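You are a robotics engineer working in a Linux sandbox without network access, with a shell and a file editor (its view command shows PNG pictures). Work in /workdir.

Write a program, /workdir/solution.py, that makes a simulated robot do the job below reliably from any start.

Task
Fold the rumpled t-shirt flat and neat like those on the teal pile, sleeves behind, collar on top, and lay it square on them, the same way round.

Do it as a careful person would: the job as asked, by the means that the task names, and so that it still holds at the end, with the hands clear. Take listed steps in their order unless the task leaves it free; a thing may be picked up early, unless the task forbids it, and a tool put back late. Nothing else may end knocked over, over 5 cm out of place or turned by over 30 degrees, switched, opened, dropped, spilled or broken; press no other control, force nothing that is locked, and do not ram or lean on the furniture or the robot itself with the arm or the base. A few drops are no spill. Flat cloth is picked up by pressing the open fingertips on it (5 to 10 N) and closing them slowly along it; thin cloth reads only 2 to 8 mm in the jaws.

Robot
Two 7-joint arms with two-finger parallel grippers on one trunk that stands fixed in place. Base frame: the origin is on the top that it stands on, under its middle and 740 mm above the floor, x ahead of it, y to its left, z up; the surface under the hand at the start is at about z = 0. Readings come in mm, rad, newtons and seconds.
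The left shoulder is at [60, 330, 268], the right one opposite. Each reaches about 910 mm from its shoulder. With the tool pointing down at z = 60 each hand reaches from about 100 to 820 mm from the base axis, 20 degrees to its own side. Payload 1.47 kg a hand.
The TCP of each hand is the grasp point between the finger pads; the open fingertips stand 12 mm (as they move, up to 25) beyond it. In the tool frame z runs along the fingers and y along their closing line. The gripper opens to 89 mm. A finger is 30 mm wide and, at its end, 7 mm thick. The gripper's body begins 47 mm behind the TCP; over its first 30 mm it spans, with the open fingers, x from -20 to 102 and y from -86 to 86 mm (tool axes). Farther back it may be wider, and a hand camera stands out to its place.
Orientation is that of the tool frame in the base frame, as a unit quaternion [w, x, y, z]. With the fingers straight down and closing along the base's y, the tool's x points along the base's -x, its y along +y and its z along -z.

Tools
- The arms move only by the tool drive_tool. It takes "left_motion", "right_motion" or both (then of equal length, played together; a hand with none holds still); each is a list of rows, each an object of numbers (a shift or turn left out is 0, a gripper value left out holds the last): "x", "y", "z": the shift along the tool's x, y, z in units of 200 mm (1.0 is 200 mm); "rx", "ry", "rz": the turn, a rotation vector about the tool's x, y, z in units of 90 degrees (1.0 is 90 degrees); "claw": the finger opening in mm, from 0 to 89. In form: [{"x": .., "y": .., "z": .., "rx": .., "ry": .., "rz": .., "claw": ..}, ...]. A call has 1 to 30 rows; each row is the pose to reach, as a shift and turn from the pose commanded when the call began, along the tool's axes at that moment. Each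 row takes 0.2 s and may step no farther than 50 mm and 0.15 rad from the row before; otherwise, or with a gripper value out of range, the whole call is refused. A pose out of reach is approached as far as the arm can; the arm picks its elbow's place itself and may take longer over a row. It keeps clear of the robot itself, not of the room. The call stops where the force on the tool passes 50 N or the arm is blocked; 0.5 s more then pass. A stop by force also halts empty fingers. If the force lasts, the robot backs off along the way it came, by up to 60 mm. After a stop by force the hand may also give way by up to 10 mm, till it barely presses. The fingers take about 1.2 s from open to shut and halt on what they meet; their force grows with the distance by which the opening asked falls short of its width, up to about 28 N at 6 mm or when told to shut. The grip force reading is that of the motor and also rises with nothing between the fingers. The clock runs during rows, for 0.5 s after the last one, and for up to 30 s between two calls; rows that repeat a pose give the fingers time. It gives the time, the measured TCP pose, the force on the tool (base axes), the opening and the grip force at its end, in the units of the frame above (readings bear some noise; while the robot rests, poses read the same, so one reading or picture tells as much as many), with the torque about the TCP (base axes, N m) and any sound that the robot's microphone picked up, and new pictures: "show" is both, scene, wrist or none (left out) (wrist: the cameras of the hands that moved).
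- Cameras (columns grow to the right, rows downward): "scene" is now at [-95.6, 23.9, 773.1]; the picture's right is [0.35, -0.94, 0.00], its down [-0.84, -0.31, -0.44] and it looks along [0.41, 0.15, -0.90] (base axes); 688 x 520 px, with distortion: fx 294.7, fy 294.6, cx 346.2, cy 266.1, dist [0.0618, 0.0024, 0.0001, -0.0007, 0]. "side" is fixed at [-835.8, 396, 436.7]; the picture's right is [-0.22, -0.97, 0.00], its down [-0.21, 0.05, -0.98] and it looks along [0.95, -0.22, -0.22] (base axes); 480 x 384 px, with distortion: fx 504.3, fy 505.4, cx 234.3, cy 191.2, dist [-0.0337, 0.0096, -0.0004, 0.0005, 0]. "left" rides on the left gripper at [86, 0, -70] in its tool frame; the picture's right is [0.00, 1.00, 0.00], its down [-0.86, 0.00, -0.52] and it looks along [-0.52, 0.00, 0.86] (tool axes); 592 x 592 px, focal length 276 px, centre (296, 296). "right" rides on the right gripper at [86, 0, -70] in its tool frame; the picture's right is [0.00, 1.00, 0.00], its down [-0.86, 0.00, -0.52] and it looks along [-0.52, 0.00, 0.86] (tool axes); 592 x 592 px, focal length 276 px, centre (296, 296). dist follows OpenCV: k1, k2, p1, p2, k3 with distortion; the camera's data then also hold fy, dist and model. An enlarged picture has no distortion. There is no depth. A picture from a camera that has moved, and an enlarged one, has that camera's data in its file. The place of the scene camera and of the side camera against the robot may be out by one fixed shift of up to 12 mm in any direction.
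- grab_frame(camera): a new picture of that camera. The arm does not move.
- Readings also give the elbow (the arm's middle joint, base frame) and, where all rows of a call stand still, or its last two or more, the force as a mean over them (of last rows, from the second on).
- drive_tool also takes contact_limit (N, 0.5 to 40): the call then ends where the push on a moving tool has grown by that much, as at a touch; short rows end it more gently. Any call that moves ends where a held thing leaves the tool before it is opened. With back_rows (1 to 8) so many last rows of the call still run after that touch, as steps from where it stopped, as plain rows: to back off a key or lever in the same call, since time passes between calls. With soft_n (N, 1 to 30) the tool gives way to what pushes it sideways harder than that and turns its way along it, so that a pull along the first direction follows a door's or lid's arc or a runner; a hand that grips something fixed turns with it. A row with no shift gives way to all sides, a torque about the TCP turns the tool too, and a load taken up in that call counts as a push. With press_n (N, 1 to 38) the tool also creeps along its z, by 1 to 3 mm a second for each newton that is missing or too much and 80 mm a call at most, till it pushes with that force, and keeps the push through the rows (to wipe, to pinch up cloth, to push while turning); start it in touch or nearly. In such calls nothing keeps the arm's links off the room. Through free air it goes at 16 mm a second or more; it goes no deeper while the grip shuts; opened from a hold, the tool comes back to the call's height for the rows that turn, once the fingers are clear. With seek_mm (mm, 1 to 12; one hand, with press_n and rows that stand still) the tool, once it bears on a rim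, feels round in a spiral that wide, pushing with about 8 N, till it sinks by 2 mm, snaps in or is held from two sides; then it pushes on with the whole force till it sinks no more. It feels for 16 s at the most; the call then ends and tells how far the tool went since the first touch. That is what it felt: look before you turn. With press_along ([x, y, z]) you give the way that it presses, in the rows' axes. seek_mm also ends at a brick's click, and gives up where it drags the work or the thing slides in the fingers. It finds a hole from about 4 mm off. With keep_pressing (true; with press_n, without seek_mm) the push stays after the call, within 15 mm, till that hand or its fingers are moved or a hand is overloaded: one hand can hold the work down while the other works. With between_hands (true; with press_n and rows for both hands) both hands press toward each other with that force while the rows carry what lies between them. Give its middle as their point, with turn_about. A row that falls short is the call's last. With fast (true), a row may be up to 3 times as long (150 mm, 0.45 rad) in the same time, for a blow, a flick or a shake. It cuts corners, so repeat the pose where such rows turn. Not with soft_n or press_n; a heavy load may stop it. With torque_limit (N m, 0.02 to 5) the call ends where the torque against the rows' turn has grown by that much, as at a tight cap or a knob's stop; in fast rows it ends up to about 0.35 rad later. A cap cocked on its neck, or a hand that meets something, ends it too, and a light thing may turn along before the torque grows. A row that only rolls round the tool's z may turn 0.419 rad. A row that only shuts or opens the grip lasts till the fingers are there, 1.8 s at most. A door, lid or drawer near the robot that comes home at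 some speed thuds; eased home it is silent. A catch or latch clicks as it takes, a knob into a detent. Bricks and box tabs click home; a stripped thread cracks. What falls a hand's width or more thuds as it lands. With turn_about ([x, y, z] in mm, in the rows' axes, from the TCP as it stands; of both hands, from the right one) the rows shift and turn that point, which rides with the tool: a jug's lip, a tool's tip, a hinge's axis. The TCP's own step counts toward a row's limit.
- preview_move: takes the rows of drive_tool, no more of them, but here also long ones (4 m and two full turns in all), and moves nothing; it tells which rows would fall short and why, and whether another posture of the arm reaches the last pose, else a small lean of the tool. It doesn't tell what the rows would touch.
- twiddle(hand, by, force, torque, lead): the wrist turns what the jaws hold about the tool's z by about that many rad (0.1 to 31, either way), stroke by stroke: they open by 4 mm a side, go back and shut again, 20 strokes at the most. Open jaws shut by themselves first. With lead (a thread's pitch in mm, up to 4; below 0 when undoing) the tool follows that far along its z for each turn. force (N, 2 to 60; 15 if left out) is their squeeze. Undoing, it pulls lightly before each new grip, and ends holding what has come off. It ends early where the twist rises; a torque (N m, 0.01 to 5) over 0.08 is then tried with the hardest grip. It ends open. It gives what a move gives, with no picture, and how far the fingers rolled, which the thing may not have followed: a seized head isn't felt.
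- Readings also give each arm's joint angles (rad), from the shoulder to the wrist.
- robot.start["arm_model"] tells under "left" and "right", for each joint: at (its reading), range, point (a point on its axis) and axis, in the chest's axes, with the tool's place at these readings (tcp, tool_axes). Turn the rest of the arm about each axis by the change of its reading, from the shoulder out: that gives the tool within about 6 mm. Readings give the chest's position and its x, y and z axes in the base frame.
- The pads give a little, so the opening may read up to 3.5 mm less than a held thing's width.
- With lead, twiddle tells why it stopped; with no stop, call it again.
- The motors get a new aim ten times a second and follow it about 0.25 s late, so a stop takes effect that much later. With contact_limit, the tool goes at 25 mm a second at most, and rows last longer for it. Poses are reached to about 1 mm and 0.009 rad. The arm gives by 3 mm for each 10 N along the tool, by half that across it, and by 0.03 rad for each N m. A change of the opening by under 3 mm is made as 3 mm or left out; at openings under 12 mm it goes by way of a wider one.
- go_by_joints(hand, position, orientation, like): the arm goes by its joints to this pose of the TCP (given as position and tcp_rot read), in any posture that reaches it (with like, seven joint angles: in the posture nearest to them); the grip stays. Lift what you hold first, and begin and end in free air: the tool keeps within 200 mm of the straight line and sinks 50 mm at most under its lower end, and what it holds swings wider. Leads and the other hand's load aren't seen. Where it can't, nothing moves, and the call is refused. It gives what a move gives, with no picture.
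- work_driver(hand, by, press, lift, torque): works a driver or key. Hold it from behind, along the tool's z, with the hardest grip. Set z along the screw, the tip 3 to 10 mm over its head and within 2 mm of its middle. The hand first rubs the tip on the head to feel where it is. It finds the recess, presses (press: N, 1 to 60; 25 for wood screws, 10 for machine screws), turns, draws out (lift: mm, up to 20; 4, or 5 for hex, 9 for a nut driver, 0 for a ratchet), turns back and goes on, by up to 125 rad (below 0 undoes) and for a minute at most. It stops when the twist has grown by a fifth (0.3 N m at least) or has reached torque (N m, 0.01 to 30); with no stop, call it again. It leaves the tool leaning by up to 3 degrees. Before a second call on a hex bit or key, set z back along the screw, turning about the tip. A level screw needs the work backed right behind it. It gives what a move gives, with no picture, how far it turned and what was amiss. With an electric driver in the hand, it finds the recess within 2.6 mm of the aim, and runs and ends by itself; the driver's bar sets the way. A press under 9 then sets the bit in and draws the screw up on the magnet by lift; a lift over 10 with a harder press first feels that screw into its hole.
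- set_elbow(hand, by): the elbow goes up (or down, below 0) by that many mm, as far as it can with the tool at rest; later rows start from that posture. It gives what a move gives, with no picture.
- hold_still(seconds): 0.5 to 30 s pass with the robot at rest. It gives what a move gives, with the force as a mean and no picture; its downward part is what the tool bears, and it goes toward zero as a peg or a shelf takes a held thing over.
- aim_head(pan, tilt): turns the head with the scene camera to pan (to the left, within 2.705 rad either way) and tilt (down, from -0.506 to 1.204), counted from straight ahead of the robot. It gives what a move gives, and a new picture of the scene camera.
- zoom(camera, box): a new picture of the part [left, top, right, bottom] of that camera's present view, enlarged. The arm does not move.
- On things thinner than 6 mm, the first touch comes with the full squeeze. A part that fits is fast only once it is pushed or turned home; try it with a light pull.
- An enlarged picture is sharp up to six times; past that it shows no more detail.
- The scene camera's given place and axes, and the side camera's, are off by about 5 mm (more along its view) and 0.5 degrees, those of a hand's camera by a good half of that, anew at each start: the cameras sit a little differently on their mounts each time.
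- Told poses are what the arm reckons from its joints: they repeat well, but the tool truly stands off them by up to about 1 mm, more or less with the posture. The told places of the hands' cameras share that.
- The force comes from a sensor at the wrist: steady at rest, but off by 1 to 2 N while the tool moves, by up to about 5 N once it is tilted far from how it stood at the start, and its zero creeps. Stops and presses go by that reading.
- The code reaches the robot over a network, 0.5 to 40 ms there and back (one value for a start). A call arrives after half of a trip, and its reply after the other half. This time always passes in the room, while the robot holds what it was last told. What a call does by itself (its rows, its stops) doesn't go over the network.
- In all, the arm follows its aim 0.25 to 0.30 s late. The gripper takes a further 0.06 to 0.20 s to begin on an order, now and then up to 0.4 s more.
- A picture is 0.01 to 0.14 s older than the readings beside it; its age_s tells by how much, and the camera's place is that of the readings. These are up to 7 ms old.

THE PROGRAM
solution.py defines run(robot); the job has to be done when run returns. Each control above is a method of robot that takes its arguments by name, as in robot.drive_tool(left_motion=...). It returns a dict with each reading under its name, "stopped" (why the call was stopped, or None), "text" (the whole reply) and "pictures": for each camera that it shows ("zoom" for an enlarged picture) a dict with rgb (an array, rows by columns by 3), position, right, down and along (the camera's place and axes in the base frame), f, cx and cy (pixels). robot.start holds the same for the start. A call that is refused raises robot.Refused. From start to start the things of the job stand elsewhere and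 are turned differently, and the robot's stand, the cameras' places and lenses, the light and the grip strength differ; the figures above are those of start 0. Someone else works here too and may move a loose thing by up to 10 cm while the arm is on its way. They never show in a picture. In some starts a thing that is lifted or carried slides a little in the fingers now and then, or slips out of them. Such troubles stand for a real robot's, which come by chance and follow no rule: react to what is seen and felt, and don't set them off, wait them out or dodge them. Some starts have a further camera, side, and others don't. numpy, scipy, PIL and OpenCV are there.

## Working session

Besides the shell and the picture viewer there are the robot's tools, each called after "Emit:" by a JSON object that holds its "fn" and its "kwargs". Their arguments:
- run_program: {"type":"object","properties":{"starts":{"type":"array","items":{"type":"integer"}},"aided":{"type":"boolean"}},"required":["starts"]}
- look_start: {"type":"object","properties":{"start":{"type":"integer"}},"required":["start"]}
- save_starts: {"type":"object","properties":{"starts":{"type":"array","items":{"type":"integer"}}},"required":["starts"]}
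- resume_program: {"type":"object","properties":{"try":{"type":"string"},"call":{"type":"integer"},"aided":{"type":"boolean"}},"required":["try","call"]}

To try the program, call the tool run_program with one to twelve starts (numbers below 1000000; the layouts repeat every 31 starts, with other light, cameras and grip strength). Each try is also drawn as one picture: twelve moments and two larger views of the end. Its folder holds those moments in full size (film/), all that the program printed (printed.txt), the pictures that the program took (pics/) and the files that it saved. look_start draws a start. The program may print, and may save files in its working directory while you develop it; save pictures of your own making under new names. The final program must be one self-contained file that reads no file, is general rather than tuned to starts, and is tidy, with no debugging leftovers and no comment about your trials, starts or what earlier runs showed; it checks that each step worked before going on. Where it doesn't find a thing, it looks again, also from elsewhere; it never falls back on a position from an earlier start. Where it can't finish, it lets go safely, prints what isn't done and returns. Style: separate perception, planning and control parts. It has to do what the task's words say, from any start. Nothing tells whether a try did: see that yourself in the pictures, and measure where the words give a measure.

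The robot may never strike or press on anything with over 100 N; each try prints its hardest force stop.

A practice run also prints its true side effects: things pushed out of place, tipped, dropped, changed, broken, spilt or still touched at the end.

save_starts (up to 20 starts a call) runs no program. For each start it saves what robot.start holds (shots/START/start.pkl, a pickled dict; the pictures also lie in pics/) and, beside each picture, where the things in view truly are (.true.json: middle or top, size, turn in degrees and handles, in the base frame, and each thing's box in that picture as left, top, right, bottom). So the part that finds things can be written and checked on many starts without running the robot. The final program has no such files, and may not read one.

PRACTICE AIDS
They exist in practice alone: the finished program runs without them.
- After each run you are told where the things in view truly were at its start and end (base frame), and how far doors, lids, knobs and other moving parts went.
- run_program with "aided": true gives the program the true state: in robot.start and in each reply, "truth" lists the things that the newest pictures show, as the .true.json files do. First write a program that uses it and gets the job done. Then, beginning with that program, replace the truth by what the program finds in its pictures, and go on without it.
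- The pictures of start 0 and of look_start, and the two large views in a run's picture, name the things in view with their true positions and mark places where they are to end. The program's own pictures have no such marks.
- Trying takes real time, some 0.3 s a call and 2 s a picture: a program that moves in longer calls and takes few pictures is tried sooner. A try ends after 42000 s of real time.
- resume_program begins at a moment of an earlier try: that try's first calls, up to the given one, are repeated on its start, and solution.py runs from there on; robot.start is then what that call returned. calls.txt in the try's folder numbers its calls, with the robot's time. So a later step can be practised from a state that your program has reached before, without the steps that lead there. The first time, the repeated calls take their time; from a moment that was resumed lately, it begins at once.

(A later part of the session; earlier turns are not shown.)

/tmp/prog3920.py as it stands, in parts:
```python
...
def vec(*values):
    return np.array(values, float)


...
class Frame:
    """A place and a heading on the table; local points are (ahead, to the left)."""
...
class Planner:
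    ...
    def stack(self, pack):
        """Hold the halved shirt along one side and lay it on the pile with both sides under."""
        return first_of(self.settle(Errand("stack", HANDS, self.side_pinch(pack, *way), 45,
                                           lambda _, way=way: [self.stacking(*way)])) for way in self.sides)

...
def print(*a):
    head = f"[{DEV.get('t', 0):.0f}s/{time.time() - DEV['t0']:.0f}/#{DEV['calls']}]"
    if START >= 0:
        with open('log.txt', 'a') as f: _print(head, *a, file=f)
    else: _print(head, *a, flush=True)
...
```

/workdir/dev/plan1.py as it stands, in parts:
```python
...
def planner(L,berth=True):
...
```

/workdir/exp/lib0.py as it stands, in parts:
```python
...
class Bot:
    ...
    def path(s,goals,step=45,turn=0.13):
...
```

```bash
cd /workdir; cat src/a_head.py src/c_arms.py
```

```text
"""Fold a rumpled t-shirt and lay it on the pile of folded ones.

The shirt is hung from its corners till its hem or shoulders show, and is laid out
open by them, front up.  Lifted along a line across its chest, it is laid down halved.
Both hands then pinch it along one side and lay it on the pile in a zigzag, which tucks
both sides and sleeves underneath.  A look after every step decides the next one.

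Lengths are in mm and angles in degrees (joint angles in rad), in the base frame.
"""
import contextlib
import itertools
from dataclasses import dataclass, replace

import cv2
import numpy as np
from scipy import ndimage
from scipy.spatial import cKDTree
from scipy.spatial.transform import Rotation

HANDS = ("left", "right")
OTHER = {"left": "right", "right": "left"}
SIDE = {"left": 1, "right": -1}


# ======================================================================= geometry

def vec(*values):
    return np.array(values, float)


def norm(v):
    return np.linalg.norm(v, axis=-1)


def unit(v):
    v = np.asarray(v, float)
    return v / np.maximum(norm(v), 1e-9)[..., None]


def toward(heading):
    return vec(np.cos(np.radians(heading)), np.sin(np.radians(heading)))


def heading_of(v):
    v = np.asarray(v)
    return np.degrees(np.arctan2(v[..., 1], v[..., 0]))


def wrap(angle):
    return (angle + 180) % 360 - 180


def raised(points, z):
    """The same places on the table, at height z."""
    points = np.asarray(points, float)[..., :2]
    return np.concatenate([points, np.full(points.shape[:-1] + (1,), float(z))], -1)


def rectangle(ahead, aside, step=25):
    """Points that cover the ranges ahead x aside."""
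    ticks = [np.linspace(a, b, int(abs(b - a) / step) + 2) for a, b in (ahead, aside)]
    return np.array(list(itertools.product(*ticks)))


@dataclass
class Frame:
    """A place and a heading on the table; local points are (ahead, to the left)."""
    origin: np.ndarray
    heading: float

    def axes(self):
        return np.array([toward(self.heading), toward(self.heading + 90)])

    def world(self, local):
        return self.origin + np.asarray(local, float) @ self.axes()

    def local(self, points):
        return (np.asarray(points)[..., :2] - self.origin) @ self.axes().T


# ================================================================ planning: the arms

FINGERTIP = 25          # from the TCP to the tips of the shut fingers
ROOM_X = (-170, 625)    # the arms keep between these, clear of the walls
SAFE_GAP = 20           # least clearance of a planned move
MOST_SAG = 60           # of an elbow, before it is raised again
LEAST_BEND = 0.2        # a straighter wrist may flip over when its elbow is moved
TRIES_PER_ROUTE = 8
ROLLS = np.arange(-60, 61, 15)
PITCHES = vec(-42, -24, -12, 0, 12, 24, 42)
LEANS = np.array(list(itertools.product(ROLLS, PITCHES)), float)

# The mast of the head and its foot, as balls.
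MAST = np.array([(-150 * f, 0, 780 * f) for f in np.linspace(0, 0.9, 14)]
                + [(x, 0, 70) for x in (30, 55, 80)])
MAST_RADIUS = 18

# The balls that stand for an arm, from its column to its fingertips.
HAND_BALLS = np.array([(0, 0, -247, 40), (0, 0, -200, 40), (0, 0, -155, 40), (0, 0, -110, 42),
                       (0, 25, -75, 28), (0, -25, -75, 28), (86, 0, -85, 24), (55, 0, -110, 18),
                       (-45, 0, -120, 22), (0, 30, -28, 20), (0, -30, -28, 20), (0, 0, 5, 16)], float)
RADII = np.r_[[78] * 4, [72] * 2, [52] * 4, [48] * 2, [45] * 5, [40] * 2, HAND_BALLS[:, 3]]
TRUNK, LIMB, HAND = slice(0, 8), slice(6, None), slice(17, None)


def tool_axes(heading, roll, pitch, flip):
    """Tool orientations whose fingers close across the heading.

    Roll swings the fingertips to the left of the heading, pitch swings them against
    it; the camera lies along the heading, or opposite if flipped.
    """
    angles = np.stack(np.broadcast_arrays(heading, roll, pitch), -1)
    down = np.diag([-1.0, 1, -1] if flip else [1.0, -1, -1])
    return Rotation.from_euler("ZXY", angles, degrees=True).as_matrix() @ down


class Arm:
    """Kinematics and shape of one arm; every method takes a batch of postures."""

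    def __init__(self, start, hand):
        model, chest = start["arm_model"][hand], np.array(start["chest position"], float)
        self.zero, self.limits = np.array(model["at"]), np.array(model["range"])
        self.points, self.axes = np.array(model["point"]) + chest, unit(model["axis"])
        self.tcp = np.array(model["tcp"]) + chest
        self.tool = Rotation.from_matrix(np.array(model["tool_axes"]).T).as_matrix()
        self.skews = [np.cross(np.eye(3), axis) for axis in self.axes]
        self.shoulder = self.points[0]
        self.to_elbow = np.sign(self.axes[4] @ (self.points[3] - self.points[4]))
        self.roll_sense = -np.sign(self.axes[6] @ self.tool[:, 2])

    def forward(self, q):
        """TCP, tool axes, and the point and axis of each joint."""
        turn, shift = np.broadcast_to(np.eye(3), (len(q), 3, 3)), np.zeros((len(q), 3))
        points, axes = [], []
        for i, skew in enumerate(self.skews):
            points.append(turn @ self.points[i] + shift)
            axes.append(turn @ self.axes[i])
            angle = (q[:, i] - self.zero[i])[:, None, None]
            turn = turn @ (np.eye(3) + np.sin(angle) * skew + (1 - np.cos(angle)) * (skew @ skew))
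            shift = points[-1] - turn @ self.points[i]
        return turn @ self.tcp + shift, turn @ self.tool, np.stack(points, 1), np.stack(axes, 1)

    def solve(self, tcp, tool, q, steps, elbow_up):
        """Joint angles that reach the poses from q, and by how far they miss.

        Without elbow_up the joints take the least motion, as the robot's own do.
        """
        spare = np.broadcast_to(0.03 * elbow_up * np.eye(7)[2][:, None], (len(q), 7, 1))
        for _ in range(steps):
            at, axes, points, joints = self.forward(q)
            twist = 0.5 * np.cross(axes, tool, axis=1).sum(2)
            error = np.concatenate([(tcp - at) / 300, twist, -0.03 * q[:, 2:3]], 1)
            jacobian = np.concatenate([np.cross(joints, at[:, None] - points) / 300, joints, spare], 2)
            step = np.linalg.solve(jacobian @ jacobian.transpose(0, 2, 1) + 1e-4 * np.eye(7),
                                   jacobian @ error[..., None])[..., 0]
            step *= np.minimum(1, 0.4 / (np.abs(step).max(1, keepdims=True) + 1e-9))
            q = np.clip(q + step, self.limits[:, 0] + 0.05, self.limits[:, 1] - 0.05)
        at, axes = self.forward(q)[:2]
        return q, norm(tcp - at) + 200 * np.linalg.norm(tool - axes, axis=(1, 2))

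    def reach(self, tcp, tool, wrist=None):
        """Elbow-up postures; wrist is the camera's heading counted from the arm's own."""
        bearing = heading_of(tcp - 200 * tool[:, :, 2] - self.shoulder)
        if wrist is None:
            wrist = wrap(heading_of(tool[:, :, 0]) - bearing)
        q = np.tile(vec(0, -0.2, 0, 1.9, 0, 1.4, 0), (len(tcp), 1))
        q[:, 0] = np.radians(bearing) * np.sign(self.axes[0, 2])
        q[:, 6] = np.radians(wrist) * self.roll_sense
        return self.solve(tcp, tool, q, 14, True)

    def elbow_sag(self, q):
        """How far the elbow stands aside from its highest place."""
        points = self.forward(q[None])[2][0] - self.shoulder
        return abs(points[3] @ unit(np.cross(points[4], (0, 0, 1))))

    def straightened(self, a, b, splits=3):
        """Postures from a to b between which the tool keeps near the straight line."""
        tcp, tool = self.forward(np.array([a, (a + b) / 2, b]))[:2]
        between = (tcp[0] + tcp[2]) / 2
        if norm(tcp[1] - between) < 45 or not splits:
            return [a, b]
        q, miss = self.solve(between[None], tool[1:2], (a + b)[None] / 2, 10, True)
        if miss[0] > 3:
            return [a, b]
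        return self.straightened(a, q[0], splits - 1) + self.straightened(q[0], b, splits - 1)[1:]

    def balls(self, q):
        tcp, tool, points, axes = self.forward(q)
        shoulder, wrist, elbow = points[:, 0], points[:, 4], (points[:, 2] + points[:, 3]) / 2
        centres = ([shoulder * (1, 1, f) for f in (0.15, 0.4, 0.65, 0.9)]
                   + [shoulder + axes[:, 1] * d for d in (-35, 35)]
                   + [shoulder + (points[:, 2] - shoulder) * f for f in (0.25, 0.5, 0.75, 1)]
                   + [elbow + axes[:, 3] * d for d in (-55, 55)]
                   + [wrist + axes[:, 4] * self.to_elbow * d for d in (300, 240, 180, 120, 60)]
                   + [wrist + axes[:, 5] * d for d in (-30, 30)]
                   + [tcp + tool @ ball[:3] for ball in HAND_BALLS])
        return np.stack(centres, 1)


def own_gap(balls):
    """Clearance of an arm from the mast, its own trunk, the walls and the table."""
    mast = norm(balls[:, LIMB, None] - MAST) - RADII[LIMB, None] - MAST_RADIUS
    trunk = norm(balls[:, HAND, None] - balls[:, None, TRUNK]) - RADII[HAND, None] - RADII[TRUNK]
    walls = np.minimum(balls[..., 0] - ROOM_X[0], ROOM_X[1] - balls[..., 0]) - RADII
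    table = (balls[..., 2] - RADII)[:, 6:-3] + 10
    return np.min([mast.min((1, 2)), trunk.min((1, 2)), walls.min(1), table.min(1)], 0)


def touches(balls, pile):
    """Whether a hand would touch the pile."""
    hand = balls[:, HAND]
    outside = np.concatenate([np.abs(pile.local(hand)) - vec(PACK_LENGTH, PACK_WIDTH) / 2 - 4,
                              hand[..., 2:] - PILE_TOP], -1)
    return (norm(np.maximum(outside, 0)) < RADII[HAND] + 3).any(1)


def mutual_gaps(left, right):
    """Clearance between each posture of one arm and each of the other."""
    a, b = (balls.reshape(-1, 3).astype(np.float32) for balls in (left, right))
    squares = (a * a).sum(1)[:, None] + (b * b).sum(1) - 2 * a @ b.T
    apart = np.sqrt(np.maximum(squares, 0)) - np.tile(RADII, len(right)).astype(np.float32)
    apart = apart.reshape(len(left), len(RADII), -1) - RADII[:, None].astype(np.float32)
    return apart.min(1).reshape(len(left), len(right), -1).min(2)


@dataclass
class Stop:
    """A place for the fingertips: of one hand, or of both with the left one gap ahead.

    The fingers close across the heading.  Roll and pitch are (least, best, most).
    """
    centre: np.ndarray
    heading: float
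    gap: float = 0
    roll: tuple = (-60, 0, 60)
    pitch: tuple = (-45, 0, 45)

    def tip(self, hand):
        return self.centre + np.r_[toward(self.heading), 0] * SIDE[hand] * self.gap / 2


@dataclass
class Plan:
    """For each stop of a route the hands' (TCP, tool axes) on the way there.

    With them go the joint angles at both ends, and the side of each hand's camera.
    """
    legs: list
    first: dict
    last: dict
    flips: dict


def fill_in(route, hands):
    """The route with stops added between distant ones, and where its own stops lie."""
    filled, marks = [route[0]], [0]
    for before, stop in zip(route, route[1:]):
        longest = max(norm(stop.tip(h) - before.tip(h)) for h in hands)
        parts = int(max(longest / 130, abs(stop.heading - before.heading) / 30)) + 1
        for f in np.arange(1, parts + 1) / parts:
            filled.append(Stop(*(np.add(a, np.subtract(b, a) * f)
                                 for a, b in zip(vars(before).values(), vars(stop).values()))))
        marks.append(len(filled) - 1)
    return filled, marks


def rows_between(start, goal, stride=47):
    """Poses in steps small enough for one row each, alike in number for both hands."""
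    turns = {h: Rotation.from_matrix(start[h][1].T @ goal[h][1]).as_rotvec() for h in goal}
    count = max(int(max(norm(goal[h][0] - start[h][0]) / stride, norm(turns[h]) / 0.14)) + 1 for h in goal)
    return [{h: (start[h][0] + (goal[h][0] - start[h][0]) * f,
                 start[h][1] @ Rotation.from_rotvec(turns[h] * f).as_matrix()) for h in goal}
            for f in np.arange(1, count + 1) / count]


def crowding(gap):
    """The cost of coming this near to something."""
    return np.where(gap < SAFE_GAP, 1e4, (np.maximum(60 - gap, 0) / 10) ** 2)


def cheapest_leans(costs):
    """The cheapest sequence of leans that changes gradually: (cost, choices or None)."""
    grid = (len(ROLLS), len(PITCHES)) * costs[0].ndim
    totals = [costs[0].reshape(grid)]
    for cost in costs[1:]:
        best = totals[-1]
        for axis in range(len(grid)):
            shape = [5 if a == axis else 1 for a in range(len(grid))]
            best = ndimage.grey_erosion(best, structure=-vec(4, 1, 0, 1, 4).reshape(shape),
                                        mode="constant", cval=1e5)
        totals.append(cost.reshape(grid) + best)
    if totals[-1].min() >= 1e4:
        return np.inf, None
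    cells, chosen, change = np.moveaxis(np.indices(grid), 0, -1), [], 0
    for total in totals[::-1]:
        index = np.argmin(total + change)
        steps = np.abs(cells - np.unravel_index(index, grid))
        change = np.where(steps.max(-1) > 2, 1e5, (steps ** 2).sum(-1))
        chosen.append(np.unravel_index(index, costs[0].shape))
    return totals[-1].min(), chosen[::-1]


class Postures:
    """Chooses how the tools lean along a route, so that the arms reach and stay clear."""

    def __init__(self, start):
        self.arms = {h: Arm(start, h) for h in HANDS}
        self.rest, self.aside = (
            {h: self.arms[h].reach(vec(x, y * SIDE[h], 410)[None], tool_axes(0, 0, 0, 0)[None])[0][0]
             for h in HANDS} for x, y in ((380, 400), (310, 580)))

    def discomfort(self, hand, q, balls):
        """The cost of postures of one arm: for being cramped, and for coming near to things."""
        off_axis = norm((balls[:, HAND][:, :2].mean(1) - self.arms[hand].shoulder)[:, :2]) - 70
        awkward = np.maximum(np.c_[0.45 - q[:, 5], 0.5 - q[:, 3], q[:, 3] - 2.85], 0) @ (15, 20, 20)
        return crowding(np.minimum(own_gap(balls), off_axis)) + awkward

    def options(self, hand, route, flip, pile):
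        """For each stop and each lean: its cost, pose, joint angles and balls."""
        arm = self.arms[hand]
        tips, headings = np.array([s.tip(hand) for s in route]), np.array([s.heading for s in route])
        ranges = np.array([(s.roll, s.pitch) for s in route], float)[:, None]
        allowed = ((LEANS > ranges[..., 0] - 5) & (LEANS < ranges[..., 2] + 5)).all(2)
        stop, lean = np.nonzero(allowed)
        tool = tool_axes(headings[stop], *LEANS[lean].T, flip)
        tcp = tips[stop] - FINGERTIP * tool[:, :, 2]
        wrist = headings + 180 * flip - heading_of(tips - arm.shoulder)
        q, miss = arm.reach(tcp, tool, (wrist + wrap(wrist[0]) - wrist[0])[stop])
        balls = arm.balls(q)
        leaning = ((LEANS[lean] - ranges[stop, 0, :, 1]) / (30, 15)) ** 2
        cost = self.discomfort(hand, q, balls) + leaning.sum(1)
        good = (miss < 1) & (cost < 1e4) & (~touches(balls, pile) if pile else True)
        return [tuple(a[good & (stop == k)] for a in (lean, cost, tcp, tool, q, balls))
                for k in range(len(route))]

    @staticmethod
    def lean_costs(options, idle):
        """For each stop the cost of every choice of leans for the moving hands, or None."""
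        tables = []
        for at_stop in zip(*options.values()):
            leans, costs, _, _, _, balls = zip(*at_stop)
            table = np.full((len(LEANS),) * len(leans), 1e5)
            if len(leans) == 2:
                table[np.ix_(*leans)] = costs[0][:, None] + costs[1] + crowding(mutual_gaps(*balls))
            else:
                table[leans[0]] = costs[0] + crowding(mutual_gaps(balls[0], idle)[:, 0])
            if table.min() >= 1e4:
                return None
            tables.append(table)
        return tables

    def least_gap(self, traces):
        """The least clearance while the arms pass through these postures together."""
        left, right = (self.arms[h].balls(np.array(traces[h])) for h in HANDS)
        apart = norm(left[:, :, None] - right[:, None]) - RADII[:, None] - RADII
        return min(apart.min(), own_gap(left).min(), own_gap(right).min())

    def gap_to_keep(self, joints, gap):
        """The clearance to ask of a move from these joint angles, which may be short of it already."""
        return min(gap, self.least_gap({h: [joints[h]] for h in HANDS}) - 5)

    def step(self, row, joints):
        """The joint angles after a row, moved as the robot would; None if it is missed."""
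        moved = {h: self.arms[h].solve(tcp[None], tool[None], joints[h][None], 3, False)
                 for h, (tcp, tool) in row.items()}
        if all(miss[0] < 3 for _, miss in moved.values()):
            return {**joints, **{h: q[0] for h, (q, _) in moved.items()}}
        return None

    def sagged(self, hand, q, share=1):
        """Whether an elbow has to be raised, which is sooner where the arm is near to something."""
        sag = self.arms[hand].elbow_sag(q) / (share * MOST_SAG) if abs(q[5]) > LEAST_BEND else 0
        return sag > 1 or (sag > 0.3 and own_gap(self.arms[hand].balls(q[None]))[0] < SAFE_GAP + 35)

    def rows_till_sag(self, rows, joints):
        """How many of the rows can be driven before an elbow has to be raised."""
        for k, row in enumerate(rows):
            joints = self.step(row, joints)
            if joints and any(self.sagged(h, joints[h]) for h in row):
                return k + 1
            if joints is None:
                break
        return len(rows)

    def track(self, poses, joints):
        """How many of the poses are reached clear of everything, and the joint angles there."""
        now = {h: [a[0] for a in self.arms[h].forward(joints[h][None])[:2]] for h in poses[0]}
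        need = self.gap_to_keep(joints, SAFE_GAP - 5)
        for k, goal in enumerate(poses):
            trace = [joints]
            for row in rows_between(now, goal):
                trace.append(self.step(row, trace[-1]))
                if trace[-1] is None:
                    return k, joints
                for h, (tcp, tool) in row.items():
                    if self.sagged(h, trace[-1][h]):
                        q = self.arms[h].solve(tcp[None], tool[None], trace[-1][h][None], 8, True)[0]
                        trace.append({**trace[-1], h: q[0]})
            if self.least_gap({h: [t[h] for t in trace] for h in HANDS}) < need:
                return k, joints
            now, joints = goal, trace[-1]
        return len(poses), joints

    def plan(self, route, hands, joints, pile, flips=None):
        """A checked plan for a route that keeps off the pile if one is given, or None.

        With flips the hands go on from the given joint angles with their grip as it is.
        Without, they may start in any posture, and joints only tells of an idle arm.
        """
        route, marks = fill_in(route, hands)
        idle = self.arms[OTHER[hands[0]]].balls(joints[OTHER[hands[0]]][None])
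        options = {(h, flip): self.options(h, route, flip, pile)
                   for h in hands for flip in ([flips[h]] if flips else (0, 1))}
        options = {key: value for key, value in options.items() if all(len(o[0]) for o in value)}
        found = []
        for keys in itertools.product(*([key for key in options if key[0] == h] for h in hands)):
            costs = self.lean_costs({key[0]: options[key] for key in keys}, idle)
            if costs:
                found.append((*cheapest_leans(costs), keys, costs))
        for _ in range(TRIES_PER_ROUTE):
            found = sorted((f for f in found if f[1]), key=lambda f: f[0])
            if not found:
                break
            _, cells, keys, costs = found[0]
            picks = [{key[0]: [a[options[key][k][0] == lean][0] for a in options[key][k][2:5]]
                      for key, lean in zip(keys, cell)} for k, cell in enumerate(cells)]
            poses = [{h: tuple(pick[h][:2]) for h in hands} for pick in picks]
            first = joints if flips else {**joints, **{h: picks[0][h][2] for h in hands}}
            reached, last = self.track(poses, first)
            if reached == len(poses):
                return Plan([poses[a + 1:b + 1] for a, b in zip([-1] + marks, marks)], first, last, dict(keys))
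            for k in range(max(reached - 1, 0), reached + 1):
                for axis, lean in enumerate(cells[k]):
                    np.moveaxis(costs[k], axis, 0)[lean] += 15
            found[0] = (*cheapest_leans(costs), keys, costs)
        return None

    def swing(self, hand, start, goal, other, need):
        """The postures by which an empty hand swings clear to the goal, or None."""
        arm = self.arms[hand]
        for way in (arm.straightened(start, goal), np.linspace(start, goal, 4)):
            trace = np.concatenate([np.linspace(a, b, 8) for a, b in zip(way, way[1:])])
            heights = arm.forward(trace)[0][:, 2]
            if (heights.min() >= min(130, heights[0] - 5, heights[-1] - 5)
                    and self.least_gap({hand: trace, OTHER[hand]: [other]}) >= need):
                return [(hand, q) for q in way[1:] if np.abs(goal - start).max() > 0.02]
        return None

    def swings(self, start, goal, gap=SAFE_GAP - 5):
        """Swings (hand, joint angles) that take both empty hands to the goal, or None."""
        postures = [(start[h], self.rest[h], self.aside[h], goal[h]) for h in HANDS]
        need = self.gap_to_keep(start, gap)
        queue, seen = [((0, 0), [])], {(0, 0)}
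        for state, done in queue:
            for target, i in itertools.product((3, 1, 2), (0, 1)):
                after = state[:i] + (target,) + state[i + 1:]
                if after not in seen:
                    way = self.swing(HANDS[i], postures[i][state[i]], postures[i][target],
                                     postures[1 - i][state[1 - i]], need)
                    if way is not None:
                        if after == (3, 3):
                            return done + way
                        seen.add(after)
                        queue.append((after, done + way))
        return None
```

```bash
cd /workdir; cat src/b_sight.py; cat dev/bend.py dev/runmock.py dev/plan1.py; ls dev
```

```text
# ===================================================================== the garment

# A folded shirt's own frame has its origin in the middle, and the collar ahead.
PACK_LENGTH, PACK_WIDTH = 226, 188
PILE_TOP = 42
PILE_OUTLINE = [(95, 0), (98, 28), (105, 48), (95, 59), (84, 87), (-97, 82), (-108, 68), (-110, 0)]
PILE_PRINT = vec(-26, 0)

# Half of the open shirt's upper edge, from the middle of the collar.
NECK_OUTLINE = [(0, 0), (3, 30), (12, 52), (0, 64), (-27, 140)]
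BODY_WIDTH, BODY_LENGTH, SLEEVE_SPAN = 320, 412, 526
SHOULDER_SPAN, HEM_SPAN, FOLD_SPAN = 250, 272, 245      # between the two hands' pinches
PRINT_RADIUS, PRINT_TO_FOLD = 28, 83
FOLD_DRIFT = 9          # a fold forms so much farther from the robot than it is pinched
HALF_OPEN = 69000       # least area of a shirt on which a hem or shoulders can be told


# ====================================================================== perception

CELL = 2                # size of a cell in the maps of the table
MAP_CORNER = vec(-100, -900)
GRID = MAP_CORNER + CELL * np.moveaxis(np.indices((400, 900)), 0, -1)
NUDGES = np.array(list(itertools.product((0, -1, 1), (0, -1, 1), (0, -0.6, 0.6))))


def pixels(picture, points):
    """Where points of the base frame show in a picture."""
    rays = points - picture["position"]
    depth = np.maximum(rays @ picture["along"], 1)
    return np.stack([picture["f"] * (rays @ picture[axis]) / depth + picture[centre] - 0.5
                     for axis, centre in (("right", "cx"), ("down", "cy"))], -1)


def sample(layer, points):
    """The values of a map at places on the table."""
    cells = np.round((np.asarray(points) - MAP_CORNER) / CELL).astype(int)
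    return layer[tuple(np.clip(cells[..., i], 0, layer.shape[i] - 1) for i in (0, 1))]


def hull_mask(points):
    """The cells within the convex hull of the points."""
    cells = np.round((points - MAP_CORNER) / CELL).astype(np.int32)[:, ::-1].copy()
    return cv2.fillConvexPoly(np.zeros(GRID.shape[:2], np.uint8), cv2.convexHull(cells), 1) > 0


def depth_inside(mask):
    """How far each cell lies inside the mask."""
    return CELL * cv2.distanceTransform(mask.astype(np.uint8), cv2.DIST_L2, 5)


def blobs(mask, least_area):
    """The connected parts of a mask, largest first."""
    count, labels, stats, _ = cv2.connectedComponentsWithStats(mask.astype(np.uint8))
    areas = stats[:, cv2.CC_STAT_AREA]
    return [labels == i for i in sorted(range(1, count), key=lambda i: -areas[i]) if areas[i] >= least_area]


def straight_line(points, least_length):
    """The line through most of the points as a frame, or None if they cover too little of it."""
    if len(points) < 20:
        return None
    pairs = itertools.combinations(points[np.linspace(0, len(points) - 1, 12).astype(int)], 2)
    on = max((np.abs(Frame(a, heading_of(b - a)).local(points)[:, 1]) < 4 for a, b in pairs), key=np.sum)
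    middle = points[on].mean(0)
    line = Frame(middle, heading_of(np.linalg.svd(points[on] - middle, full_matrices=False)[2][0]))
    covered = 10 * len(np.unique(line.local(points[on])[:, 0] // 10))
    return line if covered >= least_length else None


def sort_colours(rgb):
    """Masks of the cloth, the wooden top and the print on the cloth."""
    smooth = cv2.GaussianBlur(np.ascontiguousarray(rgb), (0, 0), 0.7).astype(np.float32)
    chroma = smooth / (smooth.sum(2, keepdims=True) + 12)
    r, g, b = chroma.transpose(2, 0, 1)
    teal = (np.minimum(g, 1.15 * b) - r > 0.11) & (g > 0.72 * b)
    teal = ndimage.binary_dilation(ndimage.binary_opening(teal), iterations=2, mask=g > r + 0.02)
    warm = (r - b > 0.13) & (r - g > 0.03)
    yellow = g - b > (np.median((g - b)[warm]) + 0.055 if warm.any() else 0.2)
    wood = warm & ~yellow
    nooks = cv2.morphologyEx(teal.astype(np.uint8), cv2.MORPH_CLOSE, np.ones((45, 45))) > 0
    cloth = teal | ndimage.binary_dilation(ndimage.binary_opening(nooks & yellow & ~teal, iterations=3))
    for hole in blobs(ndimage.binary_fill_holes(cloth) & ~cloth, 1):
        if wood[hole].mean() < 0.5:
            cloth |= hole
    return cloth, wood & ~cloth, cloth & ~teal & (r > b + 0.1)


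def colours_at(picture, points):
    """The masks of sort_colours at a grid of points in the base frame."""
    places = pixels(picture, points).astype(np.float32)
    return [cv2.remap(mask.astype(np.float32), places, None, cv2.INTER_LINEAR) > 0.5
            for mask in sort_colours(picture["rgb"])]


def pile_points(pile, margin):
    half = vec(PACK_LENGTH, PACK_WIDTH) / 2 + margin
    return pile.world(rectangle((-half[0], half[0]), (-half[1], half[1]), 10))


class View:
    """What pictures show on a level plane, as maps; a known pile is blanked out."""

    def __init__(self, pictures, height, pile=None):
        self.cloth, self.wood, self.ink = (np.zeros(GRID.shape[:2], bool) for _ in range(3))
        for picture in pictures:
            cloth, wood, ink = colours_at(picture, raised(GRID, height))
            if pile is not None:
                eye, foot = np.array(picture["position"]), pile_points(pile, 10)
                top = eye[:2] + (foot - eye[:2]) * (eye[2] - height) / (eye[2] - PILE_TOP)
                cloth &= ~hull_mask(np.r_[foot, top])
            self.cloth |= cloth
            self.wood |= wood
            self.ink |= ink & cloth
        self.cloth &= ~self.wood

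    def prints(self):
        """The cells of each print in view."""
        return [GRID[blob] for blob in blobs(self.ink, 800 / CELL ** 2)]

    def bare(self, points):
        """Whether the wood shows at places that ought to be covered."""
        return len(points) > 0 and sample(self.wood, points).mean() > 0.06


class Outline:
    """The edge of cloth regions, as far as it stands against the wood."""

    def __init__(self, regions, wood):
        points, normals, bearings = [], [], []
        for region in regions:
            contour = max(cv2.findContours(region.astype(np.uint8), cv2.RETR_EXTERNAL,
                                           cv2.CHAIN_APPROX_NONE)[0], key=len)
            edge = ndimage.gaussian_filter1d(MAP_CORNER + CELL * contour[:, 0, ::-1], 1, 0, mode="wrap")
            near, far = (unit(np.roll(edge, k, 0) - np.roll(edge, -k, 0)) @ [[0, 1], [-1, 0]] for k in (3, 22))
            outward = 1 if sample(region, edge + 5 * near).mean() < 0.5 else -1
            points.append(edge + outward * near * CELL / 2)
            normals.append(outward * near)
            bearings.append(heading_of(outward * far))
        self.points, self.normals, self.bearings = map(np.concatenate, (points, normals, bearings))
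        self.seen = sample(depth_inside(~wood), self.points) < 14

    def seeds(self):
        """Frames all along the edge, heading outward."""
        return np.c_[self.points, self.bearings][::2]

    def fit(self, half_shape, seeds):
        """The frame in which a symmetric shape lies best on the edge, and its misfit."""
        corners = np.array(half_shape, float)
        sides = [(np.linspace(a, b, int(norm(b - a) / 7) + 2)[1:], unit(b - a) @ [[0, -1], [1, 0]])
                 for a, b in zip(corners, corners[1:])]
        shape = np.concatenate([np.c_[run, np.tile(normal, (len(run), 1))] for run, normal in sides])
        shape = np.r_[shape, shape * (1, -1, 1, -1)]
        spots, normals = shape[:, 0] + 1j * shape[:, 1], shape[:, 2] + 1j * shape[:, 3]
        tree = cKDTree(np.c_[self.points, 10 * self.normals])

        def misfit(poses):
            turn = np.exp(1j * np.radians(poses[..., 2:]))
            at, facing = poses[..., :1] + 1j * poses[..., 1:2] + turn * spots, 10 * turn * normals
            apart = tree.query(np.stack([at.real, at.imag, facing.real, facing.imag], -1),
                               distance_upper_bound=20)[0]
            return np.minimum(apart, 20).mean(-1)

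        poses = seeds[np.argsort(misfit(seeds))[:10]]
        for step in (6, 6, 4, 4, 2, 2, 1, 1, 0.5):
            tries = poses[:, None] + step * NUDGES
            poses = tries[np.arange(len(poses)), misfit(tries).argmin(1)]
        best = poses[misfit(poses).argmin()]
        return Frame(best[:2], wrap(best[2])), misfit(best)

    def nearest(self, place):
        return self.points[norm(self.points - place).argmin()]

    def facing(self, heading):
        """The points at which the edge faces this way."""
        return self.points[self.normals @ toward(heading) > 0.85]


def find_table(view):
    """The cells of the wooden top."""
    wood = ndimage.binary_opening(view.wood, iterations=4)
    parts = blobs(wood | ndimage.binary_dilation(view.cloth, iterations=4), 1)
    return hull_mask(GRID[parts[0] & wood]) if parts and (parts[0] & wood).any() else None


def find_pile(pictures, height=PILE_TOP - 5):
    """The frame of the pile's top shirt, told by its print and its outline, or None."""
    view = View(pictures, height)
    regions, found = blobs(view.cloth, 8000 / CELL ** 2), []
    for middle in [cells.mean(0) for cells in view.prints() if regions]:
        seeds = np.array([(*(middle - PILE_PRINT[0] * toward(h)), h) for h in range(0, 360, 6)])
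        frame, misfit = Outline(regions, view.wood).fit(PILE_OUTLINE, seeds)
        if misfit < 11 and norm(frame.local(middle) - PILE_PRINT) < 20:
            found.append((misfit, frame))
    return min(found, key=lambda f: f[0])[1] if found else None


class Shirt:
    """The loose shirt as it lies on the table."""

    def __init__(self, view, region, table):
        self.view, self.region, self.table, self.cells = view, region, table, GRID[region]
        self.outline = Outline([region], view.wood)
        self.middle = (self.cells.min(0) + self.cells.max(0)) / 2
        self.core = GRID[depth_inside(region) > 20]
        self.area = len(self.cells) * CELL ** 2

    @classmethod
    def find(cls, pictures, table, pile):
        view = View(pictures, 4, pile)
        regions = [r for r in blobs(view.cloth, 9000 / CELL ** 2) if table[r].mean() > 0.3]
        return cls(view, regions[0], table) if regions else None

    def inward(self, point, depth):
        """A place so far inside the edge point, and the heading in which that sticks out."""
        out = unit(point - self.cells[norm(self.cells - point) < 45].mean(0))
        return point - depth * out, heading_of(out)

    def hidden(self):
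        """The points of the outline that lie on the table and were not seen against it."""
        return self.outline.points[~self.outline.seen & (sample(depth_inside(self.table), self.outline.points) > 15)]

    def covers(self, frame, ahead, aside):
        return sample(self.region, frame.world(rectangle(ahead, aside, 10))).mean() > 0.96

    def bulk(self, points):
        """The area of cloth around each point; it is small where a part sticks out."""
        return cKDTree(self.cells[::4]).query_ball_point(points, 45, return_length=True) * 4 * CELL ** 2

    def corners(self):
        """Where along the outline parts stick out, the most pointed first."""
        edge, found = self.outline.points, []
        bulk = self.bulk(edge)
        for i in np.argsort(bulk):
            if bulk[i] < 2500 and all(norm(edge[i] - edge[k]) > 60 for k in found):
                found.append(i)
        return found

    def tips(self, held, way):
        """Places to hang the shirt from, the pointed and outlying ones first.

        What hung lowest is a free corner, so places far from the line last held count most.
        Of two alike, the one is chosen that turns the shirt round when it is drawn this way.
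        """
        edge, tips = self.outline.points[self.outline.seen], []
        hung = 0 if held is None else norm(edge[:, None] - held).min(1) - 0.15 * way * edge[:, 1]
        for point in edge[np.argsort(self.bulk(edge) / 20 - norm(edge - self.cells.mean(0)) - 1.5 * hung)]:
            if all(norm(point - other) > 70 for other in tips):
                tips.append(point)
        return tips[:6]

    def ends(self):
        """The two places on the edge that lie farthest apart."""
        edge = self.outline.points[::2]
        apart = norm(edge[:, None] - edge)
        return edge[list(np.unravel_index(apart.argmax(), apart.shape))]

    def shoulders(self):
        """Where to pinch the shoulders, if the collar's shape shows in the outline."""
        neck, misfit = self.outline.fit(NECK_OUTLINE, self.outline.seeds())
        if misfit > 4.2 or not self.covers(neck, (-90, -45), (-90, 90)):
            return None
        ahead = np.interp(SHOULDER_SPAN / 2, *np.array(NECK_OUTLINE).T[::-1])
        edges = [self.outline.nearest(neck.world((ahead, side * SHOULDER_SPAN / 2))) for side in (1, -1)]
        return np.array(edges) - 14 * toward(neck.heading)

    def hem(self):
        """Where to pinch the hem: a straight edge that leaves a long one at a square corner."""
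        edge, ends, found = self.outline.points, self.ends(), []
        for a, b in itertools.permutations(self.corners(), 2):
            length = norm(edge[a] - edge[b])
            if not 205 < length < BODY_WIDTH + 10:
                continue
            way = 1 if (b - a) % len(edge) < len(edge) / 2 else -1
            run = edge[(a + way * np.arange(way * (b - a) % len(edge))) % len(edge)]
            back = edge[(a - way * np.arange(5, 90)) % len(edge)]
            line = straight_line(run[norm(run - edge[a]) < 0.66 * length], 0.45 * length)
            side = straight_line(back, 120)
            if line is None or side is None:
                continue
            aslant = abs(wrap(2 * (line.heading - side.heading) - 180)) / 2
            dents = line.local(run[8:])[:, 1] * np.sign(line.local(side.origin)[1])
            was_held = norm(ends - edge[b]).min() < 30
            if aslant < 28 and -56 < dents.min() and dents.max() < (55 if was_held and aslant < 10 else 16):
                doubt = aslant + 2 * dents.max() - dents.min() / 3 + 15 * (not was_held)
                square = edge[a] + 20 * unit(line.origin - edge[a]) + 11 * unit(side.origin - edge[a])
                found.append((doubt, [square, self.inward(edge[b], 24)[0]]))
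        return np.array(min(found, key=lambda f: f[0])[1]) if found else None

    def body(self, heading):
        """The frame on the middle line of a shirt that lies open along this heading.

        It heads to the end at which sleeves stand out; if none do, the heading is kept.
        """
        guess, sides = Frame(self.cells.mean(0), heading), []
        for side in (1, -1):
            points = self.outline.facing(heading + 90 * side)
            sides.append(straight_line(points[np.abs(guess.local(points)[:, 1] - side * 155) < 40], 70))
        if not all(sides):
            return None
        turns = [wrap(2 * (line.heading - heading)) / 2 for line in sides]
        body = Frame((sides[0].origin + sides[1].origin) / 2, heading + np.mean(turns))
        width = body.local(sides[0].origin)[1] - body.local(sides[1].origin)[1]
        if abs(turns[0] - turns[1]) > 20 or not -45 < width - BODY_WIDTH < 20:
            return None
        cells = body.local(self.cells)
        sleeves = cells[np.abs(cells[:, 1]) > BODY_WIDTH / 2 + 10, 0] - np.median(cells[:, 0])
        reverse = len(sleeves) > 600 / CELL ** 2 and np.median(sleeves) < -40
        return Frame(body.origin, body.heading + 180 * reverse)

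    def print_in(self, frame):
        """The print's middle in a frame that heads to the collar, told by its lower rim."""
        for cells in map(frame.local, self.view.prints()):
            rim = np.percentile(cells[:, 0], 1)
            return vec(rim + PRINT_RADIUS, np.median(cells[cells[:, 0] < rim + PRINT_RADIUS, 1]))
        return None

    def fold_line(self, body):
        """The frame on the line about which to halve the open shirt, if its front is up."""
        middle = self.print_in(body)
        if middle is None or abs(middle[1]) > 30:
            return None
        below = PRINT_TO_FOLD + FOLD_DRIFT * toward(body.heading)[0]
        fold = Frame(body.world((middle[0] - below, middle[1] / 2)), body.heading)
        chest = fold.world(rectangle((50, 145), (-90, 90), 10))
        return fold if self.covers(fold, (-30, 50), (-130, 130)) and not self.view.bare(chest) else None

    def end_places(self, body, end, span):
        """Where to pinch the open shirt at its collar end (1) or its hem (-1)."""
        cells, places = body.local(GRID[self.region & self.table]), []
        for aside in (span / 2, -span / 2):
            strip = cells[np.abs(cells[:, 1] - aside) < 4, 0]
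            if not len(strip):
                return None
            places.append((end * ((end * strip).max() - 15), aside))
        return body.world(places)

    def pack(self, heading):
        """The frame of the shirt if it lies neatly halved, front up, with its collar about this way."""
        fold = straight_line(self.outline.facing(heading + 180), 170)
        if fold is None:
            return None
        frame = Frame(fold.origin, heading + wrap(2 * (fold.heading - 90 - heading)) / 2)
        middle, cells = self.print_in(frame), frame.local(self.cells)
        if middle is None:
            return None
        length = cells[np.abs(cells[:, 1] - middle[1]) < 70, 0].max()
        pack = Frame(frame.world((length / 2, middle[1])), frame.heading)
        neat = abs(length - PACK_LENGTH) < 22 and abs(middle[0] - length / 2 - PILE_PRINT[0]) < 22
        return pack if neat and not self.view.bare(pack.world(rectangle((-90, 60), (-135, 135), 10))) else None


def hanging(picture, left, right):
    """How far the shirt hangs down between two points, and whether it shows its whole back."""
    across, down = np.meshgrid(np.linspace(0.1, 0.9, 50), np.arange(30, BODY_LENGTH + 15, 4))
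    cloth, _, ink = colours_at(picture, left + across[..., None] * (right - left) - down[..., None] * vec(0, 0, 1))
    length = max(down[cloth.mean(1) > 0.2, 0], default=BODY_LENGTH)
    return max(length, 300), bool(length > 335 and cloth[down < 325].mean() > 0.92 and ink.sum() < 20)


class Stack:
    """The pile with the folded shirt on it."""

    def __init__(self, picture, near):
        self.view = View([picture], PILE_TOP + 15)
        self.regions = [GRID[region] for region in blobs(self.view.cloth, 15000 / CELL ** 2)]
        self.cells = min(self.regions, key=lambda cells: norm(cells.mean(0) - near), default=None)

    def faults(self, pile):
        """What is wrong with the shirt, in words."""
        if len(self.regions) != 1:
            return ["the shirt is not on the pile"]
        faults, cells, size = [], pile.local(self.cells), vec(PACK_LENGTH, PACK_WIDTH)
        if (np.abs(cells).max(0) > size / 2 + 16).any() or (np.ptp(cells, axis=0) > size + 24).any():
            faults.append("the shirt sticks out over the pile")
        if not any((np.abs(pile.local(ink.mean(0)) - PILE_PRINT) < (26, 20)).all() for ink in self.view.prints()):
            faults.append("the shirt's front is not on top in the middle")
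        return faults

"""bend.py layouts... : least wrist bend along the plans of the usual errands"""
import sys; sys.path.insert(0,'/workdir/dev'); from plan1 import *
def bend(plan):
    if plan is None: return 'NONE'
    j=plan.first; least=9; now={h:[a[0] for a in PS.arms[h].forward(j[h][None])[:2]] for h in plan.flips}; gap=99; n=0
    for goal in sum(plan.legs,[]):
        for row in rows_between(now,goal):
            j=PS.step(row,j)
            for h,(tcp,tool) in row.items():
                least=min(least,j[h][5])
                if PS.sagged(h,j[h]): j={**j,h:PS.arms[h].solve(tcp[None],tool[None],j[h][None],8,True)[0][0]}; n+=1
                least=min(least,j[h][5])
        now=goal
    return f'{least:.2f}/{n}'
def mid(e): return Frame((e.landing[0].centre[:2]*100+e.landing[-3].centre[:2]*112)/212,e.landing[0].heading+90*e.collar)
if __name__=='__main__':
  for L in map(int,sys.argv[1:]):
    t=time.time(); P=planner(L); out=[]
    if not P.sides: print(L,'no sides',flush=True); continue
    l=next(P.drags(275,412,390),None); site=Frame(l[2].centre[:2],l[2].heading)
    for c in(-1,1):
        fold=Frame(site.world((0,-165 if c<0 else -190)),site.heading+90*c)
        e=P.halve(fold); s=e and P.stack(mid(e))
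        out.append(f"halve {e and mid(e).origin.round()} {e and round(e.landing[0].heading)} {bend(e and e.plan)} stack {bend(s and s.plan)}")
    print(L,P.pile.origin.round(),round(P.pile.heading),len(P.sides),' | '.join(out),f'{time.time()-t:.0f}s',flush=True)
import sys,os,time,subprocess,traceback; os.environ['OMP_NUM_THREADS']='1'; sys.path[:0]=['/workdir/sim']
from mock import *; import ctl
def load(extra=()):
    import types,glob
    m=types.ModuleType('prog'); sys.modules['prog']=m
    src=''.join(open(f).read() for f in sorted(glob.glob('/workdir/src/*.py'))+list(extra))
    open(f'/tmp/prog{os.getpid()}.py','w').write(src); exec(compile(src,f'/tmp/prog{os.getpid()}.py','exec'),m.__dict__); return m
if __name__=='__main__':
    start=int(sys.argv[1]); kw=eval('dict('+(sys.argv[2] if len(sys.argv)>2 else '')+')')
    P=load(["/workdir/dev/overlay.py"]+sys.argv[3:]); P.ROUNDS=kw.pop('rounds',8); kw.pop('cheat',0)
    P.PILE_OUTLINE=[(99,0),(103,30),(114,56),(100,94),(-114,94),(-114,0)]; P.NECK_OUTLINE=[(0,0),(4,30),(15,56),(-17,146)]
    m=Mock(start,aided=True,**{'lg':13,**kw}); m.check=lambda:None; d=f'/tmp/mock{start}'; os.system(f'rm -rf {d}; mkdir {d}'); P.DEV['dir']=d; P.DEV['hook']=lambda tag:m.shot(tag)
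    _l=P.Job.options
    def options(self,shirt): m.shot('look',True); return _l(self,shirt)
    P.Job.options=options
    try: P.run(m)
    except BaseException: traceback.print_exc()
    m.shot('end',True); print(m.score()); m.save(f'/workdir/view/m{start}.png',8,250)
import sys,pickle,time,os; os.environ['OMP_NUM_THREADS']='1'; sys.path[:0]=['/workdir/dev','/workdir/sim']
import glob; exec(''.join(open(f).read() for f in sorted(glob.glob('/workdir/src/*.py'))))
from feas import pile as truepile
from mock import EDGE,YMID
st=pickle.load(open('/workdir/shots/0/start.pkl','rb')); PS=Postures(st)
PILE=[None]
def planner(L,berth=True):
    c,yaw=truepile(L); table=(GRID[...,0]<EDGE[L])&(abs(GRID[...,1]-YMID[L])<600)
    if L==20: c=vec(98,513)
    P=Planner(PS,table,Frame(c[:2],wrap(yaw+90)))
    if berth and not P.sides:
        out=list(P.pushes(P.pile.origin,P.berth.origin)); Q=Planner(PS,table,P.berth); back=list(Q.pushes(Q.pile.origin,P.pile.origin))
        print(L,'pushes',[p and (p.flips,PS.swings(p.first,PS.rest) is not None,PS.swings(p.last,PS.rest) is not None) for p in out+back],Q.sides); P=Q
    PILE[0]=P.pile
    return P
__pycache__
an1.py
an2.py
an3.py
arm.py
bend.py
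cal1.py
cal2.py
cover.py
d312.py
ends.py
feas.py
feas2.py
final.py
hangs.py
hemreach.py
log.sh
looks.py
model.py
overlay.py
packs.py
pilecheck.py
plan1.py
replay.py
rolls.py
runmock.py
s34.py
seq.py
skew.py
starts.py
states.py
sub.py
why10.py
why11.py
why2.py
why3.py
why4.py
why5.py
why6.py
why7.py
why8.py
why9.py
whyfail.py
x10.py
x11.py
x12.py
x13.py
x14.py
x15.py
x16.py
x17.py
x17a.py
```

```bash
cd /workdir; ls runs | tail -8; for d in runs/019*/*/; do echo $d $(grep -h -E "Step|wrong|again|Not done|folded" $d/printed.txt | sed 's/Step: //' | tr '\n' ','); done 2>/dev/null | head -20; cat dev/skew.py | head -40; cat dev/cover.py | head -40
```

```text
019_start324
019_start328
019_start331
019_start332
019_start337
021_start312
022_start312
023_start312
runs/019_start311/film/
runs/019_start311/pics/
runs/019_start312/film/
runs/019_start312/pics/
runs/019_start317/film/
runs/019_start317/pics/
runs/019_start319/film/
runs/019_start319/pics/
runs/019_start321/film/
runs/019_start321/pics/
runs/019_start322/film/
runs/019_start322/pics/
runs/019_start323/film/
runs/019_start323/pics/
runs/019_start324/film/
runs/019_start324/pics/
runs/019_start328/film/
runs/019_start328/pics/
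runs/019_start331/film/
runs/019_start331/pics/
import sys; sys.path.insert(0,'/workdir/dev'); from looks import *
for run in sys.argv[1:]:
  for dd in sorted(glob.glob(f'/workdir/runs/{run}_start*')):
    log=open(dd+'/log.txt').read()
    if 'STACKED' not in log: continue
    fs=sorted(glob.glob(dd+'/[0-9]*.png')); k=next(i for i,f in enumerate(fs) if 'final_scene' in f)
    d=load(fs[k-1]); pile=Frame(*d['pile'])
    m=re.search(r'ERRAND stack.*landing \[(.*?)\] \[(.*?)\]',log); end=np.array(m.group(2).split(),float); side=int(np.sign(pile.local(end)[1]))
    pk=re.findall(r"PACK .* length (\d+) print (\d+) \('neck', \[(.*?), (.*?)\]",log[:m.start()])[-1]
    view=View([d['pic']],58); reg=min(blobs(view.cloth,4000),key=lambda r:norm(GRID[r].mean(0)-pile.origin)); O=Outline([reg],view.wood); L=pile.local(O.points); out=[]
    for name,sel,ax in (('near',(L[:,1]*side>60)&(abs(L[:,0]+10)<80),1),('far',(L[:,1]*side<-60)&(abs(L[:,0]+10)<80),1),('fold',(L[:,0]<-70)&(abs(L[:,1])<70),0)):
        a,b=np.polyfit(L[sel,1-ax],L[sel,ax],1); out.append(f"{name} {abs(b):4.0f} {np.degrees(a)*(1 if ax else -1)*-side:5.1f}")
    pr=pile.local(view.prints()[0].mean(0)); nk=pile.local(np.array(d['shirt']['neck']))
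    print(dd[-12:].rjust(12),f'side {side:2d}',*out,'| print',(pr*(1,side)).round(),'neck',(nk*(1,side)).round(),'| pack',pk[0],pk[1],'neck',float(pk[2]),float(pk[3])*side,'top',d['shirt']['top_z'])
import sys; sys.path.insert(0,'/workdir/dev'); from plan1 import *
def mid(e): return Frame((e.landing[0].centre[:2]*100+e.landing[-3].centre[:2]*112)/212,e.landing[0].heading+90*e.collar)
def show(e): return e and f"{mid(e).origin.round()} {e.landing[0].heading:.0f} "+''.join(str(int(P.stackable(*mid(e).origin,mid(e).heading+k))) for k in (-5,5))
for L in (range(int(sys.argv[1]),31,2) if len(sys.argv)==2 else map(int,sys.argv[2:])):
    P=planner(L); out=[]
    if not P.sides: print(L,'no sides'); continue
    t=time.time(); l=next(P.drags(275,412,390),None); site=Frame(l[2].centre[:2],l[2].heading); depth=norm(l[0].centre[:2]-site.origin)
    out.append(f"drag {site.origin.round()} {site.heading} d{depth:.0f} {time.time()-t:.0f}s")
    for c in(-1,1):
        t=time.time(); fold=Frame(site.world((0,-165 if c<0 else -190)),site.heading+90*c)
        e=P.halve(fold); out.append(f"{show(e)} {time.time()-t:.0f}s")
    out.append('pats '+str([p and p.flips for p in P.pats()]))
    print(L,EDGE[L],P.pile.origin.round(),round(P.pile.heading),' | '.join(out),flush=True)
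```

```bash
cd /workdir; for d in runs/019_*; do echo $d $(grep -h -E "Step|wrong|again|Not done|folded" $d/printed.txt | sed 's/Step: //' | tr '\n' ','); done 2>/dev/null | head -20
cat > dev/why12.py <<'E'
import sys; sys.path.insert(0,'/workdir/dev'); from plan1 import *
P=planner(26); print(P.pile, P.sides)
for x,y in ((330,245),(324,246),(315,246),(330,220),(330,270),(350,245)):
    row=''
    for h in range(-27,-2,2):
        row+=str(int(P.stack(Frame(vec(x,y),h)) is not None))
    print(x,y,row,flush=True)
E
timeout 550 python dev/why12.py
```

```text
runs/019_start311 draw out,spread,draw out,spread,lay,halve,stack,The shirt lies folded on the pile.,
runs/019_start312 draw out,spread,lay,halve,stack,A step went wrong: an arm fell short,A step went wrong: the arms have no clear way,A step went wrong: the arms have no clear way,A step went wrong: the arms have no clear way,A step went wrong: the arms have no clear way,A step went wrong: the arms have no clear way,A step went wrong: the arms have no clear way,Not done: the shirt does not lie folded on the pile,
runs/019_start317 draw out,spread,draw out,spread,lay,lay,halve,stack,The shirt lies folded on the pile.,
runs/019_start319 draw out,spread,lay,halve,stack,The shirt lies folded on the pile.,
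runs/019_start321 draw out,spread,lay,halve,stack,The shirt lies folded on the pile.,
runs/019_start322 draw out,spread,lay,halve,stack,The shirt lies folded on the pile.,
runs/019_start323 draw out,spread,lay,halve,stack,The shirt lies folded on the pile.,
runs/019_start324 draw out,spread,lay,halve,A step went wrong: an arm fell short,halve,stack,The shirt lies folded on the pile.,
runs/019_start328 draw out,spread,lay,halve,stack,The shirt lies folded on the pile.,
runs/019_start331 draw out,spread,lay,halve,stack,The shirt lies folded on the pile.,
runs/019_start332 draw out,spread,lay,halve,stack,The shirt lies folded on the pile.,
runs/019_start337 draw out,spread,lay,halve,A step went wrong: an arm fell short,halve,stack,The shirt lies folded on the pile.,
Frame(origin=array([ 242., -106.]), heading=5.0) [('left', 1), ('right', 1)]
330 245 0011110011011
324 246 0111100001101
315 246 1111000111011
330 220 1111111111111
330 270 0000000000000
350 245 0000011111110
```

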